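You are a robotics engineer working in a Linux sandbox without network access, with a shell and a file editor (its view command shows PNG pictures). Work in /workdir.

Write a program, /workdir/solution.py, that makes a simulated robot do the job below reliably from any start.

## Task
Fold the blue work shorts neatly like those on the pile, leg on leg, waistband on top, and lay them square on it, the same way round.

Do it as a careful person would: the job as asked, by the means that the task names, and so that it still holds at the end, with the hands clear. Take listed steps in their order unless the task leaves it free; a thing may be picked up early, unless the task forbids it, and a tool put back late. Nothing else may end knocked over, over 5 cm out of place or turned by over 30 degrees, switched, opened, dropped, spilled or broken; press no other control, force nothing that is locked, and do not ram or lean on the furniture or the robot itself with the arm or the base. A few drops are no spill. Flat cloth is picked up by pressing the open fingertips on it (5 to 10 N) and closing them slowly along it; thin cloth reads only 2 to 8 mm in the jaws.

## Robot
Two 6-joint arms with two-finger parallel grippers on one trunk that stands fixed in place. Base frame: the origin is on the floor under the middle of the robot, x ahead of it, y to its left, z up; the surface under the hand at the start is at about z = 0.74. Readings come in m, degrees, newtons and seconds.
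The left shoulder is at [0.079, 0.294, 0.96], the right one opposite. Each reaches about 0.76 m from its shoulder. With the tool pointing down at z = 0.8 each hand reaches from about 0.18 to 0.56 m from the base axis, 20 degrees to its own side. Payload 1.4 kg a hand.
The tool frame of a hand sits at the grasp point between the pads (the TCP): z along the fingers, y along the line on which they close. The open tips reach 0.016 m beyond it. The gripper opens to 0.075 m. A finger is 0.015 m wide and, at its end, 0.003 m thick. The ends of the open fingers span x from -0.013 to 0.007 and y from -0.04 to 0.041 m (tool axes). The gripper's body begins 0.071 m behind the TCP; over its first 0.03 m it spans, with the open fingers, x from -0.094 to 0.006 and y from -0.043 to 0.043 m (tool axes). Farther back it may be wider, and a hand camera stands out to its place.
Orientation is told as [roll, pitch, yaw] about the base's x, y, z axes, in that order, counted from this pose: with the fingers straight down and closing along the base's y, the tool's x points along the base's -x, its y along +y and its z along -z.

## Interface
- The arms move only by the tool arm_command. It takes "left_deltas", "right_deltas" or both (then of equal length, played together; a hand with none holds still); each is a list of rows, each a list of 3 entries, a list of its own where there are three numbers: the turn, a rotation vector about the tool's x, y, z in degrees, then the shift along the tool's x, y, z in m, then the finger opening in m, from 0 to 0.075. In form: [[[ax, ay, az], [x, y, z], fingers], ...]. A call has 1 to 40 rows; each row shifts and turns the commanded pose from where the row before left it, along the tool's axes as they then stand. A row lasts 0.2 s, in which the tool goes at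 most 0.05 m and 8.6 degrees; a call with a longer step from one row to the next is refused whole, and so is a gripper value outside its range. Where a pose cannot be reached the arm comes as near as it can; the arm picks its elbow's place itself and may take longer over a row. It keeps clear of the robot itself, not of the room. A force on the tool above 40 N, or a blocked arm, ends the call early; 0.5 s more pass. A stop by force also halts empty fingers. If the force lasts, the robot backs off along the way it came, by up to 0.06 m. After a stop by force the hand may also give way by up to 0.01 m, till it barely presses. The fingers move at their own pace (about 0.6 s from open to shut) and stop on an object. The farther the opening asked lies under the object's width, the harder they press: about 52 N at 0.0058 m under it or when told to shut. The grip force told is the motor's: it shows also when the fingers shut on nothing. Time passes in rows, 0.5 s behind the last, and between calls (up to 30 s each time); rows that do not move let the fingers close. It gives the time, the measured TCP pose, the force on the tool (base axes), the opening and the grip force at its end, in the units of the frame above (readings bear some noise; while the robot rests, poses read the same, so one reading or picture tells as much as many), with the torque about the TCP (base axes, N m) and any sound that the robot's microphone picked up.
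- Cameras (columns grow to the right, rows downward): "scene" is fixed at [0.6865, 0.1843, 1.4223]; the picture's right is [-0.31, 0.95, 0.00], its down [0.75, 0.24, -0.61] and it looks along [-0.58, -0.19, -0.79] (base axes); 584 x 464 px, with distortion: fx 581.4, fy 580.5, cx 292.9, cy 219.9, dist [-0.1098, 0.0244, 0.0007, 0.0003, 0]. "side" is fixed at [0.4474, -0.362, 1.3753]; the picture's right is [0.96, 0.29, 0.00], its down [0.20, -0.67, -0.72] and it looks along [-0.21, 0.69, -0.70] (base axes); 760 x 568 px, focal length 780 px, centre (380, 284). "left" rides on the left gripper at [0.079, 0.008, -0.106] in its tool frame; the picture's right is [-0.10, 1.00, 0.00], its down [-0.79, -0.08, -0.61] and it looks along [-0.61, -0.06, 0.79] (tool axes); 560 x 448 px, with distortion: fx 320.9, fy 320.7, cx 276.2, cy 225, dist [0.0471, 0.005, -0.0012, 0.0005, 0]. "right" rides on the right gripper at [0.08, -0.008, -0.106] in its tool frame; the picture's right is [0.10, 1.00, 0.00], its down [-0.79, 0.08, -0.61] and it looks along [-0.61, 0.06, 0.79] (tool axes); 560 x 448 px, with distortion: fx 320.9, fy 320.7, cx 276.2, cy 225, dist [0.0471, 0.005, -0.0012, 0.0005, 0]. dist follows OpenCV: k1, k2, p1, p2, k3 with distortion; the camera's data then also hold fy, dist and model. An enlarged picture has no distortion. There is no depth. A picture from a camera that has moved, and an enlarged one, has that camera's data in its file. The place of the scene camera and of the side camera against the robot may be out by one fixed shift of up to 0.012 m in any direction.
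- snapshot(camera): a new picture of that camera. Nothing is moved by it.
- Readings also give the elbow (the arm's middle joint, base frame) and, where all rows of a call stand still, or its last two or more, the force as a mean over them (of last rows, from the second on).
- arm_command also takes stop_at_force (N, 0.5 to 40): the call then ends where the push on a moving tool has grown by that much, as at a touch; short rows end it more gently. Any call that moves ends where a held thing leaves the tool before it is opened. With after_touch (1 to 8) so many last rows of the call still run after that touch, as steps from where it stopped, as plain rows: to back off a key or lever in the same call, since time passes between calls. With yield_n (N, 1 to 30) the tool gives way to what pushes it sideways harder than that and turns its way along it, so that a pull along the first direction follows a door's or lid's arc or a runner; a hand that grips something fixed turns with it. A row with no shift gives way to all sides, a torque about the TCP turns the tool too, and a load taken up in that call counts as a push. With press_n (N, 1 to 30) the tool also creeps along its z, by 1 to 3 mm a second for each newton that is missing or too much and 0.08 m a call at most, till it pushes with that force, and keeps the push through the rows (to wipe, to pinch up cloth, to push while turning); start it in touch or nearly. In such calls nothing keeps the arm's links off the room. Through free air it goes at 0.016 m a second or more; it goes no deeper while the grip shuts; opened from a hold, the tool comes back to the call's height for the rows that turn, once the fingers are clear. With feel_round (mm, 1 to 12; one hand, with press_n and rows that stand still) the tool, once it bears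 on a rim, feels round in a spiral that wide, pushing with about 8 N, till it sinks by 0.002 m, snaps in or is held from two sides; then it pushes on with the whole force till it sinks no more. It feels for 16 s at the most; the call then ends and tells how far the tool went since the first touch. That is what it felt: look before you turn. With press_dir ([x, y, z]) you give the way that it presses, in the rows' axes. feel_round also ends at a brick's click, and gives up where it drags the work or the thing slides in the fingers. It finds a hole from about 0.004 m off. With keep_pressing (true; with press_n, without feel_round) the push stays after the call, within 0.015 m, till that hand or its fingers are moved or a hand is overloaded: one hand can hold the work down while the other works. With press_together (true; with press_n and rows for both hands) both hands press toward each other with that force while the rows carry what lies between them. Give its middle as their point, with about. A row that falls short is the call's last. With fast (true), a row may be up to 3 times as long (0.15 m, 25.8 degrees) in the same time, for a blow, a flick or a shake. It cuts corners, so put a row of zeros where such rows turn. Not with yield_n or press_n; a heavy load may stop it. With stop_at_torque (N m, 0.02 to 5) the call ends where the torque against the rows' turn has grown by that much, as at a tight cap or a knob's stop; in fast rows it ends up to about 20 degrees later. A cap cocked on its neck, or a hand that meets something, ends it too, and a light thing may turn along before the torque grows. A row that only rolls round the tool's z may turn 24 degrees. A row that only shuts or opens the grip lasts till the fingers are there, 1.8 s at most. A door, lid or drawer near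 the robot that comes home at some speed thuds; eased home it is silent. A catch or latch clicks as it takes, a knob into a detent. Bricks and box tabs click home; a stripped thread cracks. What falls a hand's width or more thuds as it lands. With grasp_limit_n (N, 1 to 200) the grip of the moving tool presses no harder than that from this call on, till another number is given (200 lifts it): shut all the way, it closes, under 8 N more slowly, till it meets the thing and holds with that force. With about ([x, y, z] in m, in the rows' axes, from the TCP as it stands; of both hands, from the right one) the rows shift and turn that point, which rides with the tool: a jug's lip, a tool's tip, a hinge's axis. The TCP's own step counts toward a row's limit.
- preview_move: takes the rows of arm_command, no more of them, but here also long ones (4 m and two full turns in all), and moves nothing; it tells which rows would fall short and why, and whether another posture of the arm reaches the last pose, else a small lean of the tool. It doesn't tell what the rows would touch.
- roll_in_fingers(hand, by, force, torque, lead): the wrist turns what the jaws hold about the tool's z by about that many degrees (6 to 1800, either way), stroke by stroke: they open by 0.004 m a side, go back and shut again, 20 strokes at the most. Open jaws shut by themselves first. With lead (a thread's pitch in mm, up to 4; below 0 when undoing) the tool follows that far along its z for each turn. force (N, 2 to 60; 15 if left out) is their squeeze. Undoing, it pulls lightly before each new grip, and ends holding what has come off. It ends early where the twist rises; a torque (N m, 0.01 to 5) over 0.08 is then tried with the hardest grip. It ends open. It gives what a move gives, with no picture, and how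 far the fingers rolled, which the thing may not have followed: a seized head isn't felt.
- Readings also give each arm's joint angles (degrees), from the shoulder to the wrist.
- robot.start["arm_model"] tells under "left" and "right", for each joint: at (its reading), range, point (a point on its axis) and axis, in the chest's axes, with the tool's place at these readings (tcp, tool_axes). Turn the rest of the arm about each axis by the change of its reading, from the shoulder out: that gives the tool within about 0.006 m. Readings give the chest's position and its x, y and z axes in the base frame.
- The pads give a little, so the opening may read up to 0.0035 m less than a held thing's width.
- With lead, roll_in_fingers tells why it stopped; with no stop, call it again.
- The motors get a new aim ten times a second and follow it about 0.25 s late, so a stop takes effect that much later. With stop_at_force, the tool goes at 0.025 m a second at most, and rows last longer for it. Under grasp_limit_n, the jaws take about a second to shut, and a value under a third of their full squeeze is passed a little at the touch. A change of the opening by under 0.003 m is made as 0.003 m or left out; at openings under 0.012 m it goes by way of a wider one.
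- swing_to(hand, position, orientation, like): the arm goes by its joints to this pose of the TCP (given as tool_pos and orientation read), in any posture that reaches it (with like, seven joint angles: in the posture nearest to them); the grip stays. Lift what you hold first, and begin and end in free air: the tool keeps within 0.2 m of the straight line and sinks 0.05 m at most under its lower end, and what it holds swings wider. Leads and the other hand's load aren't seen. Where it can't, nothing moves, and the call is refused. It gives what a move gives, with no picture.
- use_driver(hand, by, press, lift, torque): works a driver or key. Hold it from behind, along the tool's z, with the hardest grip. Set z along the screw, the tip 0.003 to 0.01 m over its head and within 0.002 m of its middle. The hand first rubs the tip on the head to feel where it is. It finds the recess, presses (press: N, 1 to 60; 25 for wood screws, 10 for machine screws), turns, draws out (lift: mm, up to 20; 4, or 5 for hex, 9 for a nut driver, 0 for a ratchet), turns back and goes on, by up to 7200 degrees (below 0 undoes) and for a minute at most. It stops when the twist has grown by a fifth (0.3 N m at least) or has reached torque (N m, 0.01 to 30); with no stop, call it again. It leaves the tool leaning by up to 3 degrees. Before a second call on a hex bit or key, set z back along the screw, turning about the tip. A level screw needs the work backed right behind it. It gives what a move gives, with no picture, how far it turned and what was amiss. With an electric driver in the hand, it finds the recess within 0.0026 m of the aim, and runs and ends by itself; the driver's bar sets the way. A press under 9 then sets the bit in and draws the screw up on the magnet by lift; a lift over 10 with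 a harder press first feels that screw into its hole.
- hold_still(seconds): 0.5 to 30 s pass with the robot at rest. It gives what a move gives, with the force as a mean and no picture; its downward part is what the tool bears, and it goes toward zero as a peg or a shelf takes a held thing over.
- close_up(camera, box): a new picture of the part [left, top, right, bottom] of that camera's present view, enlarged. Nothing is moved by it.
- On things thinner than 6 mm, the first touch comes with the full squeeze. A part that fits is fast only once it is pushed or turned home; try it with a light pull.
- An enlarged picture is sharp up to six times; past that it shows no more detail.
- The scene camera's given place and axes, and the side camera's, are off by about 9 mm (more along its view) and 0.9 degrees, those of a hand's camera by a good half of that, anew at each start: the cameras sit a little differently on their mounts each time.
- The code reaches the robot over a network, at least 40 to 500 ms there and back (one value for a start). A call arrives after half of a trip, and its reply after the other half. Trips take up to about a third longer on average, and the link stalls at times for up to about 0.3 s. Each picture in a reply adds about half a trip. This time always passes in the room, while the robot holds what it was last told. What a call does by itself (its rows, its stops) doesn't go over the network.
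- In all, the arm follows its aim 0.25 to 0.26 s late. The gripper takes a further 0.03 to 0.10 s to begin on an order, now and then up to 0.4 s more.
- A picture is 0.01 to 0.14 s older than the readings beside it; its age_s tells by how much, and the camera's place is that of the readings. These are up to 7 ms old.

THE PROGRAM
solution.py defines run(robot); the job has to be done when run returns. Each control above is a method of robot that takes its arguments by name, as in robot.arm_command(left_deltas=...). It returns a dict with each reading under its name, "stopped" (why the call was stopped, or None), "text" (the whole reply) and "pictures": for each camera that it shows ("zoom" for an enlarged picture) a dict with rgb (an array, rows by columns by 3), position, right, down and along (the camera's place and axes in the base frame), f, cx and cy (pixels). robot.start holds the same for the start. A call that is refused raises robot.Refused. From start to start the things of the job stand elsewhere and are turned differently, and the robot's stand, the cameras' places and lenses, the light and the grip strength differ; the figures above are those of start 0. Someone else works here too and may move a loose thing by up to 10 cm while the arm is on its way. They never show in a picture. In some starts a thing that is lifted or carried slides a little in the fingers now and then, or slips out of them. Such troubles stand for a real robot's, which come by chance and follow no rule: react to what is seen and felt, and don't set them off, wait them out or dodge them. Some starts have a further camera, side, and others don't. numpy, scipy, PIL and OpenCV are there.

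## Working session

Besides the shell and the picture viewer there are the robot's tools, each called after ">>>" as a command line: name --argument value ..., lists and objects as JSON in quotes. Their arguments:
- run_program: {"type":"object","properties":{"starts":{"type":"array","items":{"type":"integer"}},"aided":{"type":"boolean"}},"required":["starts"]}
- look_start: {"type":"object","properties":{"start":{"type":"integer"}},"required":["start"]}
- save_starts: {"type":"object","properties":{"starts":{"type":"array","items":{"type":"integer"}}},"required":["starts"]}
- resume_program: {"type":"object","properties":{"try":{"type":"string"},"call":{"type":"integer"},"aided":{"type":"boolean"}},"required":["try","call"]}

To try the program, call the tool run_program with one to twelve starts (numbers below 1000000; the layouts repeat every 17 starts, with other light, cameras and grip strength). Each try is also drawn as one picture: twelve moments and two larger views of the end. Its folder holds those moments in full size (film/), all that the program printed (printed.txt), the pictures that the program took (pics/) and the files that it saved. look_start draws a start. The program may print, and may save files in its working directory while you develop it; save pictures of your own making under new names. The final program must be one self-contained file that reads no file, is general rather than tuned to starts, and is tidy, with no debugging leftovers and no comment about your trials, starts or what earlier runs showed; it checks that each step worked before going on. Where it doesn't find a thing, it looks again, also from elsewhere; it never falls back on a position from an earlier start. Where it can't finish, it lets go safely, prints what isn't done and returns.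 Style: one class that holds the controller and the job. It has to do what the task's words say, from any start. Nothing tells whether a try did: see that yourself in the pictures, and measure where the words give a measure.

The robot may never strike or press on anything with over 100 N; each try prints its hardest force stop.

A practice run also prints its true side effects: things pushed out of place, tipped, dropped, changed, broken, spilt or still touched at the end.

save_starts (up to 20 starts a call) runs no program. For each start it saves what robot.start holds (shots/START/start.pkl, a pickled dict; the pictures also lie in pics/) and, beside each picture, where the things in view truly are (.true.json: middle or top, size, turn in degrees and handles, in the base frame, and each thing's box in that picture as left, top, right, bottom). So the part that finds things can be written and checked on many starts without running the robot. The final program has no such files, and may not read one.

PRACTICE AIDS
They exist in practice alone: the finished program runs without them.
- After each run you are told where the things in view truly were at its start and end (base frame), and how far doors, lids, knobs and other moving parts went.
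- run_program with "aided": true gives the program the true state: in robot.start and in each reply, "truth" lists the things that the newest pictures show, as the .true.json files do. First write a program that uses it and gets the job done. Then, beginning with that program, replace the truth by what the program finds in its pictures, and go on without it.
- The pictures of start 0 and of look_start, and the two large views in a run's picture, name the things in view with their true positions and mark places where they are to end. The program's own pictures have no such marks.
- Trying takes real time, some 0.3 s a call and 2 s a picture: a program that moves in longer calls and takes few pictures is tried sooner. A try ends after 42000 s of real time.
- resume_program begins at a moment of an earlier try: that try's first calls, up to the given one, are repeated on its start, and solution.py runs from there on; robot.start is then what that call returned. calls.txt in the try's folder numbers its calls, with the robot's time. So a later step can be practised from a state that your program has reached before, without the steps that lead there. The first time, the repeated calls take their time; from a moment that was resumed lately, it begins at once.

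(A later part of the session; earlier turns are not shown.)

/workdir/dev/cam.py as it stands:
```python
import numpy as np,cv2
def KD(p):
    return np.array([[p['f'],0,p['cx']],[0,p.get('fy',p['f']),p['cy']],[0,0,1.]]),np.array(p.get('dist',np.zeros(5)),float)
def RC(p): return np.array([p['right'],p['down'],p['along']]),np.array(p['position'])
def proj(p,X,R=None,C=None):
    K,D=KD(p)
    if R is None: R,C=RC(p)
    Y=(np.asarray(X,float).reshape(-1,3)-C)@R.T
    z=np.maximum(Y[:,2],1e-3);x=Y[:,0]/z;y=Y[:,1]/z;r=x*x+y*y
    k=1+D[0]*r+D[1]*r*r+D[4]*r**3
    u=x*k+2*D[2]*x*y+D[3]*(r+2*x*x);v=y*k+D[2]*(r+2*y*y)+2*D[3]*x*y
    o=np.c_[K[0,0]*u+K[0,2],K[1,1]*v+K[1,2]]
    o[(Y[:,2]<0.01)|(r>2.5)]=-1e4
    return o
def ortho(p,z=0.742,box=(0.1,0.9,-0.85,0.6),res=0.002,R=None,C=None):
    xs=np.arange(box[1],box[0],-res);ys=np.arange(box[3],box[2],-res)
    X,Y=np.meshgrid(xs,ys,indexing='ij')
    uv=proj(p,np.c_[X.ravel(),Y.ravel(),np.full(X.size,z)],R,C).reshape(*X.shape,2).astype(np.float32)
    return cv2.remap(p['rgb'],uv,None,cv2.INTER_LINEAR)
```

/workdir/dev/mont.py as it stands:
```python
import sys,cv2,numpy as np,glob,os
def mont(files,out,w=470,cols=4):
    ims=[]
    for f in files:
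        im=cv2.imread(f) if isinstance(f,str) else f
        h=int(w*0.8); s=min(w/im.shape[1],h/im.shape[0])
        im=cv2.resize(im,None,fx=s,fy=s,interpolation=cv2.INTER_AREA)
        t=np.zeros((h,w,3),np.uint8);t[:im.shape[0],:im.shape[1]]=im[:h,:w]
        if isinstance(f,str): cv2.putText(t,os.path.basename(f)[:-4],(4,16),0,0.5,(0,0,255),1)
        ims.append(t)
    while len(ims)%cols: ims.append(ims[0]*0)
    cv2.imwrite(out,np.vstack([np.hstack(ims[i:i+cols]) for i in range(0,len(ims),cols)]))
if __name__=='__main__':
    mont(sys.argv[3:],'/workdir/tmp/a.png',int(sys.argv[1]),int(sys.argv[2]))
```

View /workdir/tmp/a.png

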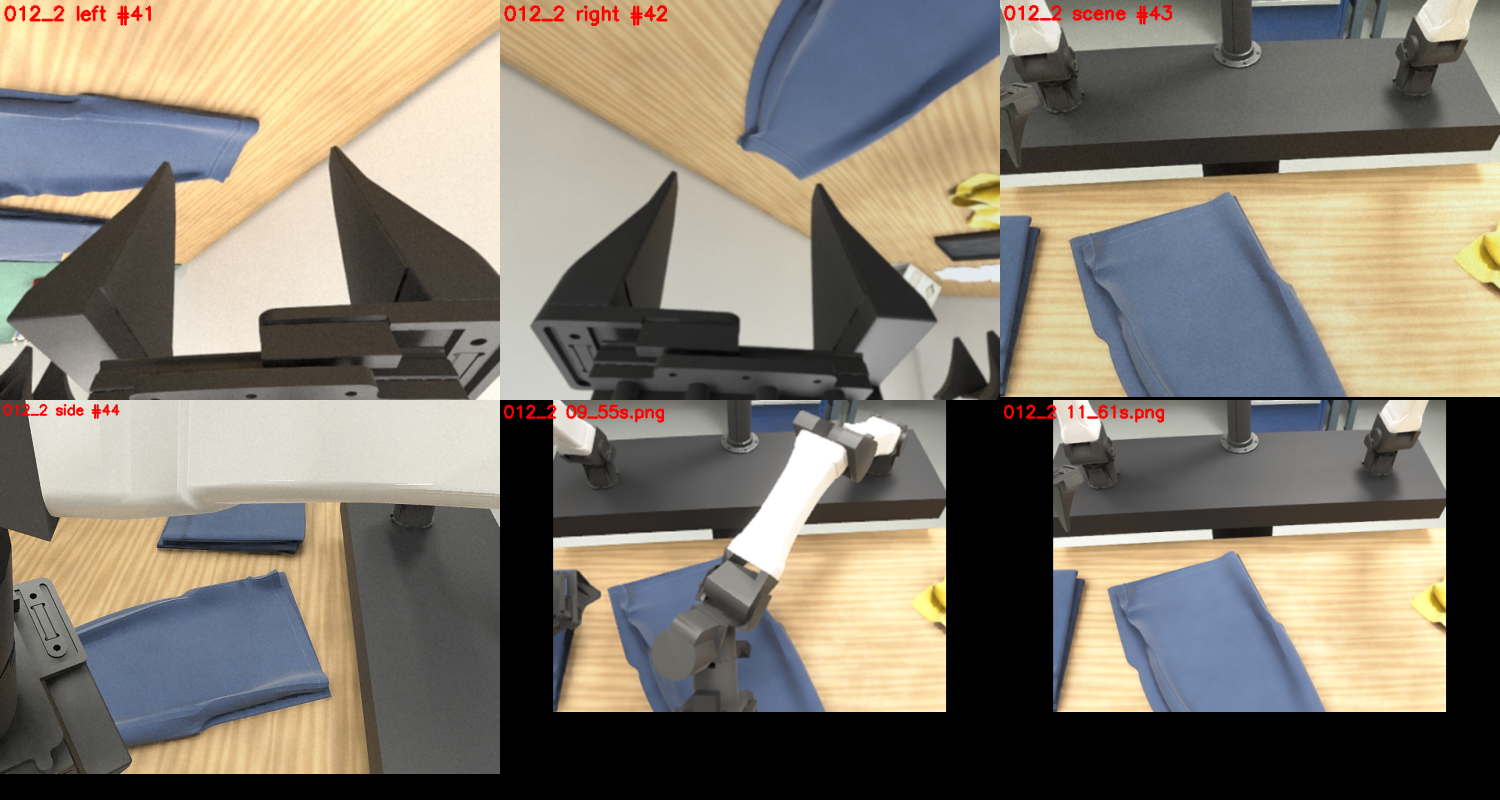

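```bash
cd /workdir && for n in 0 2 5 7 9; do cat runs/012_start$n/printed.txt; grep -E "^pose|^base|^held|^short" runs/012_start$n/log.txt | cut -c1-110; done; grep -A12 -E "^#(4|5) hover" runs/012_start7/log.txt | cut -c1-230 | head -30
python3 - <<'E'
import json,glob
for f in sorted(glob.glob('/workdir/shots/7/pics/*.true.json'))[:4]:
    j=json.load(open(f)); j=j if isinstance(j,list) else j.get('things',j)
    for t in j:
        if 'folded' in t['name']: print(f[-25:],{k:v for k,v in t.items() if k not in('box',)})
E
```

```text
('push', 0.04, 0.455, 0.05, 0.008, 0.004, 0, 0.04) hem [0.025 0.06 ] waist [-0.006  0.066] top 0.781
pose [ 0.197  0.09  -0.242] 0.9372937293729373 [0.194 0.09  0.113]
pose [0.196 0.035 5.088] [0.194 0.089 0.113]
held [0.097 0.304] now [0.09  0.311] True
held [0.458 0.156] now [0.467 0.165] True
base [ 0.195  0.052 18.   ] [('arm', 0.014), ('arm', 0.033), ('arm', 0.038), ('arm', 0.065), ('Lstretch', 0.05
base now [0.186 0.085 8.657]
base now [0.189 0.086 8.033]
short [-0.002  0.001  0.003  0.    -0.    -0.   ]
('none', 0.04, 0.455, 0.05, 0.008, 0.006, 0, 0.04) hem [0.022 0.041] waist [-0.02   0.012] top 0.777
pose [ 0.192 -0.013  0.198] 0.9801980198019802 [ 0.194 -0.01   0.113]
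held [0.072 0.293] now [0.067 0.302] True
held [0.419 0.186] now [0.433 0.187] True
base [ 0.195  0.036 18.   ] [('arm', 0.014), ('arm', 0.015), ('Rq4', 0.052), ('Rq4', 0.068), ('Lstretch', 0.08
base now [ 0.183  0.013 15.401]
base now [ 0.183  0.013 15.401]
short [-0.001  0.001  0.002  0.    -0.    -0.   ]
('pinch', 0.04, 0.42, 0.05, 0.008, 0.004, 70, 0.0) hem [0.024 0.042] waist [-0.031  0.052] top 0.786
pose [0.197 0.087 0.404] 0.966996699669967 [0.194 0.09  0.113]
held [0.082 0.237] now [0.079 0.252] True
held [0.069 0.294] now [0.064 0.306] True
held [0.411 0.172] now [0.418 0.177] True
base [0.195 0.087 0.   ] [('arm', 0.014), ('arm', 0.014), ('arm', 0.014), ('arm', 0.016), ('Lstretch', 0.016),
base now [0.193 0.094 0.507]
base now [0.193 0.094 0.507]
short [-0.001  0.001  0.002  0.    -0.    -0.   ]
('push', 0.055, 0.39, 0.05, 0.008, 0.004, 70, 0.04) hem [0.032 0.036] waist [-0.015  0.005] top 0.77
pose [ 0.194  0.091 -0.507] 0.9917491749174917 [0.194 0.09  0.113]
pose [0.202 0.064 2.511] [0.194 0.089 0.113]
held [0.078 0.283] now [0.071 0.295] True
held [0.381 0.189] now [0.388 0.194] True
base [0.195 0.064 0.   ] [('arm', 0.023), ('arm', 0.014), ('arm', 0.017), ('Lstretch', 0.042), ('Lstretch', 0.
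base now [0.195 0.092 0.337]
base now [0.195 0.092 0.337]
short [-0.001  0.     0.001 -0.    -0.    -0.   ]
('pinch', 0.05, 0.455, 0.04, 0.008, 0.004, 0, 0.0) hem [0.023 0.053] waist [-0.011  0.031] top 0.775
pose [0.244 0.094 0.614] 0.9207920792079208 [0.244 0.09  0.113]
held [0.081 0.234] now [0.075 0.243] True
held [0.045 0.296] now [0.038 0.307] True
held [0.44  0.169] now [0.446 0.175] True
base [ 0.199  0.094 11.   ] [('arm', 0.014), ('arm', 0.014), ('arm', 0.014), ('arm', 0.034), ('Lstretch', 0.04
base now [0.22 0.09 6.31]
base now [0.223 0.09  5.835]
short [-0.004  0.002  0.006  0.    -0.    -0.   ]
#4 hover t=9.2 wall=56 | [0.4   0.331 1.06 ] [-45.   5.  22.] F[-2. -0. -2.] w0.0750 0 | [0.251 0.308 0.756] [75.  0. 40.] F[-2. -6.  1.] w0.0275 0 
#5 press t=11.0 wall=141 | [0.4   0.331 1.06 ] [-45.   5.  22.] F[-2. -1. -2.] w0.0750 0 | [0.252 0.313 0.755] [75. -0. 42.] F[1. 2. 5.] w0.0275 0 
#6 slide t=12.6 wall=205 | [0.4   0.331 1.06 ] [-45.   5.  22.] F[-1. -1. -2.] w0.0750 0 | [0.271 0.273 0.753] [76.  1. 45.] F[-0.  4.  4.] w0.0296 0 
#7 up t=13.6 wall=238 | [0.4   0.331 1.06 ] [-45.   5.  22.] F[-2. -0. -1.] w0.0750 0 | [0.27  0.258 0.792] [75.  0. 40.] F[-1. -0. -3.] w0.0294 0 
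    snap ('left',) 8
    snap ('right',) 9
    snap ('scene',) 10
    snap ('side',) 11
    truth [[0.189, 0.369, 0.742], [0.195, -0.228, 0.745], [0.675, -0.109, 0.745], [0.673, 0.286, 0.75]] neck [0.675, 0.09, 0.742] top 0.757 open 0.99 box [[0.189, 0.369], [0.195, -0.228], [0.675, -0.109], [0.673, 0.286]]
pose [0.202 0.064 2.511] [0.194 0.089 0.113]
plan [ 0.242  0.358  0.742 74.516  0.    45.828] [('Rfloor', 0.012)]
plan [ 0.242  0.358  0.742 74.516  0.    45.828] [('Rfloor', 0.012)]
#12 hover t=16.9 wall=252 | [0.4   0.331 1.06 ] [-45.   5.  22.] F[-2. -1. -1.] w0.0750 0 | [0.243 0.356 0.799] [75. -0. 46.] F[-2. -8.  1.] w0.0546 0 
7/pics/000_left.true.json {'name': 'folded blue shorts', 'centre': [0.407, -0.406, 0.764], 'size': [0.317, 0.278, 0.016], 'yaw': -89.0, 'tilt': 0, 'foot_top_z': [0.756, 0.772]}
7/pics/000_left.true.json {'name': 'folded blue shorts', 'centre': [0.412, -0.4, 0.748], 'size': [0.317, 0.278, 0.016], 'yaw': -91.0, 'tilt': 0, 'foot_top_z': [0.74, 0.756]}
/pics/000_right.true.json {'name': 'folded blue shorts', 'centre': [0.407, -0.406, 0.764], 'size': [0.317, 0.278, 0.016], 'yaw': -89.0, 'tilt': 0, 'foot_top_z': [0.756, 0.772]}
/pics/000_right.true.json {'name': 'folded blue shorts', 'centre': [0.412, -0.4, 0.748], 'size': [0.317, 0.278, 0.016], 'yaw': -91.0, 'tilt': 0, 'foot_top_z': [0.74, 0.756]}
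/pics/000_scene.true.json {'name': 'folded blue shorts', 'centre': [0.407, -0.406, 0.764], 'size': [0.317, 0.278, 0.016], 'yaw': -89.0, 'tilt': 0, 'foot_top_z': [0.756, 0.772]}
/pics/000_scene.true.json {'name': 'folded blue shorts', 'centre': [0.412, -0.4, 0.748], 'size': [0.317, 0.278, 0.016], 'yaw': -91.0, 'tilt': 0, 'foot_top_z': [0.74, 0.756]}
7/pics/000_side.true.json {'name': 'folded blue shorts', 'centre': [0.407, -0.406, 0.764], 'size': [0.317, 0.278, 0.016], 'yaw': -89.0, 'tilt': 0, 'foot_top_z': [0.756, 0.772]}
7/pics/000_side.true.json {'name': 'folded blue shorts', 'centre': [0.412, -0.4, 0.748], 'size': [0.317, 0.278, 0.016], 'yaw': -91.0, 'tilt': 0, 'foot_top_z': [0.74, 0.756]}
```

```bash
cd /workdir && python3 - <<'E'
import pickle,numpy as np,cv2,sys,glob
exec(open('dev/core.py').read());exec(open('dev/cam.py').read())
sys.path.insert(0,'dev');from mk import PILE
from mont import mont
best=[]
for run in sorted(glob.glob('runs/0*_start*')):
    try: L=pickle.load(open(run+'/log.pkl','rb'))
    except Exception: continue
    n=int(run.split('start')[1]);px,py=PILE[n%17]
    X=np.array([[px+a*.14,py+b*.16,.772] for a in(-1,1) for b in(-1,1)])
    for i,e in enumerate(L):
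        if not isinstance(e,dict) or 'pic' not in e: continue
        uv=proj(e['pic'],X);H,W=e['pic']['rgb'].shape[:2]
        lim=H if e['cam'] in('scene','side') else 260
        if ((uv[:,0]>0)&(uv[:,0]<W)&(uv[:,1]>0)&(uv[:,1]<lim)).all(): best.append((cv2.contourArea(uv[[0,1,3,2]].astype(np.float32)),run,i,e['cam'],n))
best.sort(reverse=True);seen=set();ims=[]
for a,run,i,cam,n in best:
    if (n%17,cam) in seen: continue
    seen.add((n%17,cam));print(int(a),run,i,cam)
    if len(ims)<6: ims.append(pickle.load(open(run+'/log.pkl','rb'))[i]['pic']['rgb'][...,::-1].copy())
mont(ims,'tmp/a.png',500,3)
E
```

```text
25244 runs/006_start34 12 side
24296 runs/012_start2 27 side
19284 runs/012_start7 31 side
13592 runs/006_start22 9 scene
10409 runs/006_start17 12 scene
9323 runs/013_start7 2 left
8119 runs/013_start9 16 left
7562 runs/013_start11 26 left
7069 runs/013_start15 4 left
5724 runs/013_start14 8 left
5584 runs/013_start6 10 left
```

View /workdir/tmp/a.png

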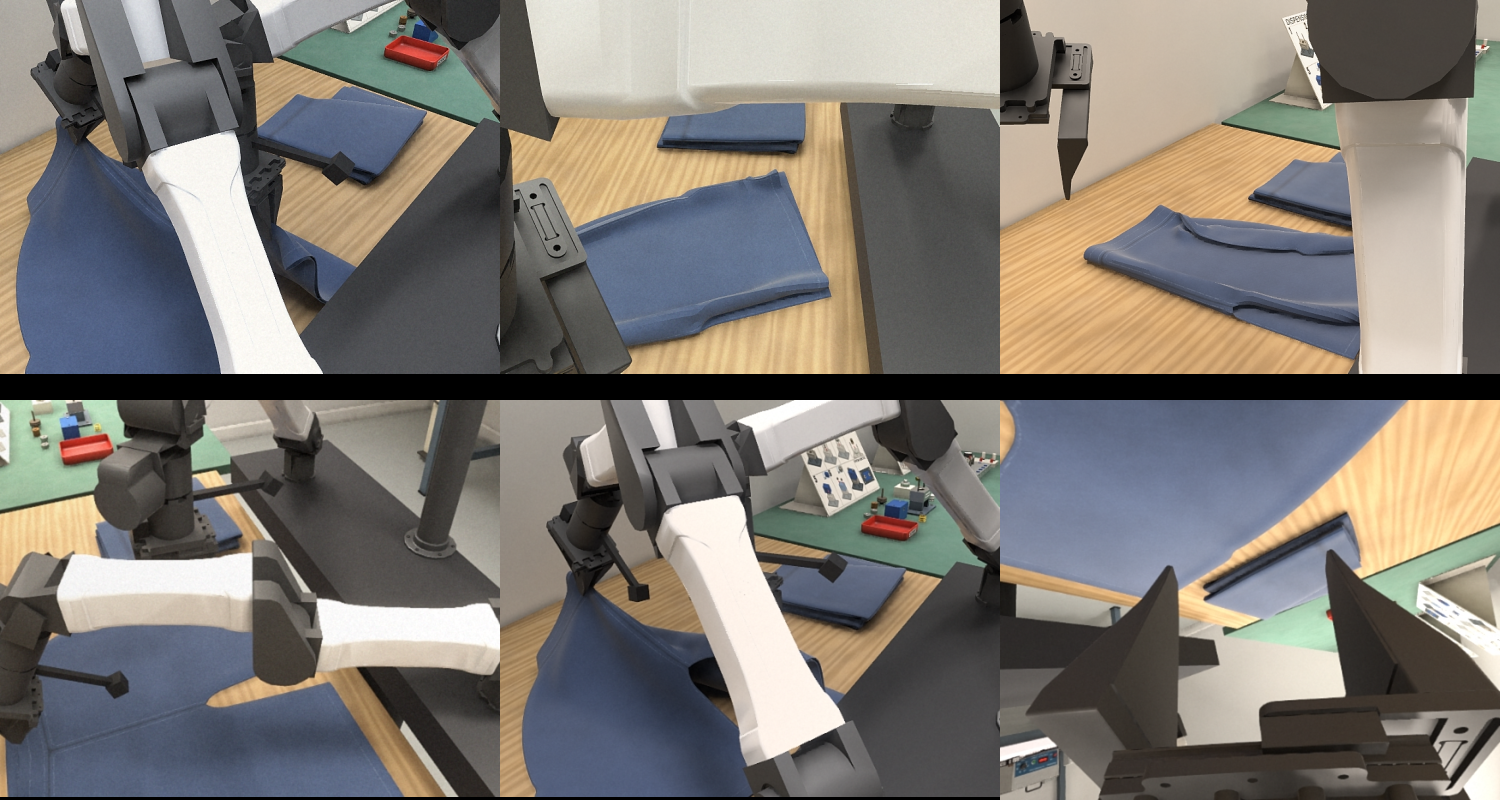

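```bash
cd /workdir && cat runs/0*/log.txt | grep '    !' | sed 's/[0-9.]\+/N/g' | sort | uniq -c | sort -rn | head -12 | cut -c1-300; cat runs/0*/log.txt | grep '^#' | sed 's/.* w[0-9.]* [0-9]* //' | sed 's/[0-9.]\+/N/g' | sort | uniq -c | sort -rn | head | cut -c1-250; grep -B1 -A1 '    !' runs/012_start{4,8,13}/log.txt | cut -c1-330
python3 - <<'E'
import pickle
L=pickle.load(open('/workdir/runs/012_start2/log.pkl','rb'))
r=L[8]['read'];print(r.keys());print(r['text'][:1200]);print({k:(v if k!='rgb' else v.shape) for k,v in L[8]['pic'].items()})
E
```

```text
      6     ! left hand out of reach, approached as far as the arm can: row N (row N: the arm is stretched; short by N m and N degrees)
      3     ! left hand out of reach, approached as far as the arm can: row N (row N: the arm would meet the robot's body; short by N m and N degrees)
      2     ! right hand out of reach, approached as far as the arm can: row N (row N: the arm would meet the other arm; short by N m and N degrees)
      1     ! right hand out of reach, approached as far as the arm can: row N (row N: the arm would meet the robot's body; short by N m and N degrees)
      1     ! right hand out of reach, approached as far as the arm can: row N (row N: the arm can't take that pose from this posture; short by N m and N degrees)
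      1     ! right hand out of reach, approached as far as the arm can: row N (row N: joint N at its end (N is at the shoulder); short by N m and N degrees)
    338 
      2 stopped in row N (left hand): the held thing left the tool; the commanded pose is now the measured one
      1 stopped in row N (right hand): the held thing left the tool; the commanded pose is now the measured one
runs/012_start4/log.txt-#16 shut t=23.0 wall=544 | [0.652 0.039 0.745] [-18.  -0.  49.] F[-8.  5.  8.] w0.0128 0 | [0.264 0.196 0.751] [71.  1. 27.] F[-2. -3.  9.] w0.0029 57 
runs/012_start4/log.txt:    ! left hand out of reach, approached as far as the arm can: row 8 (row 8: the arm would meet the robot's body; short by 0.001 m and 0.0 degrees)
runs/012_start4/log.txt-#17 shut t=24.5 wall=603 | [0.653 0.035 0.745] [-18.  -0.  49.] F[-1.  1.  9.] w0.0048 57 | [0.265 0.196 0.751] [70.  1. 27.] F[-1. -1.  8.] w0.0029 57 
--
runs/012_start4/log.txt-#19 lift t=25.8 wall=645 | [0.644 0.04  0.749] [-18.  -1.  48.] F[ 4. -2. -2.] w0.0048 57 | [0.266 0.194 0.753] [71.  1. 28.] F[2. 6. 1.] w0.0029 57 
runs/012_start4/log.txt:    ! right hand out of reach, approached as far as the arm can: row 1 (row 1: the arm would meet the other arm; short by 0.017 m and 2.0 degrees)
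runs/012_start4/log.txt-STOP lift
--
runs/012_start8/log.txt-#4 hover t=10.7 wall=31 | [0.4   0.331 1.06 ] [-44.   5.  22.] F[-2. -1. -3.] w0.0749 0 | [0.238 0.329 0.815] [73.  0. 40.] F[-0. -1.  2.] w0.0399 0 
runs/012_start8/log.txt:    ! right hand out of reach, approached as far as the arm can: row 19 (row 19: the arm would meet the robot's body; short by 0.018 m and 0.0 degrees)
runs/012_start8/log.txt-STOP hover
--
runs/012_start13/log.txt-#18 lift t=24.4 wall=519 | [0.632 0.077 0.758] [-22.  -0.  43.] F[ 5. -3. -3.] w0.0026 56 | [0.274 0.189 0.76 ] [71. -0. 26.] F[ 1.  4. -2.] w0.0026 56 
runs/012_start13/log.txt:    ! right hand out of reach, approached as far as the arm can: row 1 (row 1: the arm would meet the other arm; short by 0.014 m and 1.0 degrees)
runs/012_start13/log.txt-STOP lift
dict_keys(['stopped', 'text', 'time_s', 'left_tool_pos', 'left_orientation', 'left_wrist_force', 'left_moment', 'left_grip_width', 'left_gripper_force', 'left_joint angles', 'left_elbow', 'right_tool_pos', 'right_orientation', 'right_wrist_force', 'right_moment', 'right_grip_width', 'right_gripper_force', 'right_joint angles', 'right_elbow', "left joints allow a turn about the tool's z of", "right joints allow a turn about the tool's z of", 'chest position', 'chest axes', 'truth'])
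time_s: 31.7
left_tool_pos: [0.5369, 0.2832, 0.8558]
left_orientation: [-4.3, -47.2, -31.3]
left_wrist_force: [-4.4, -2.2, -1.1]
left_moment: [0.07, -0.03, 0.06]
left_grip_width: 0.0023
left_gripper_force: 12.6
left_joint angles: [-5.8, 28.7, 0.0, 106.9, 6.0, 59.9, -28.3]
left_elbow: [0.2059, 0.3148, 1.1921]
right_tool_pos: [0.2052, 0.2178, 0.9235]
right_orientation: [-0.2, -30.4, 72.2]
right_wrist_force: [0.8, 1.1, -3.7]
right_moment: [0.08, -0.03, 0.09]
right_grip_width: 0.0019
right_gripper_force: 56.3
right_joint angles: [74.6, 43.5, 0.0, 59.8, 46.3, 91.5, 2.1]
right_elbow: [0.114, -0.105, 1.1508]
left joints allow a turn about the tool's z of: [90.0, -150.0]
right joints allow a turn about the tool's z of: [110.0, -120.0]
chest position: [-0.0001, -0.0002, 0.9599]
chest axes: [[1.0, 0.0, 0.0], [0.0, 1.0, 0.0], [0.0, 0.0, 1.0]]
{'position': array([0.433 , 0.365 , 0.8699]), 'right': array([0.6192, 0.785 , 0.0217]), 'down': array([ 0.0535, -0.0697,  0.9961]), 'along': array([ 0.7834, -0.6156, -0.0853]), 'f': 320.9, 'cx': 276.2, 'cy': 225.0, 'fy': 320.7, 'dist': array([ 0.0471,  0.005 , -0.0012,  0.0005,  0.    ]), 'model': 'radial', 'age_s': 0.053, 'rgb': (448, 560, 3)}
```

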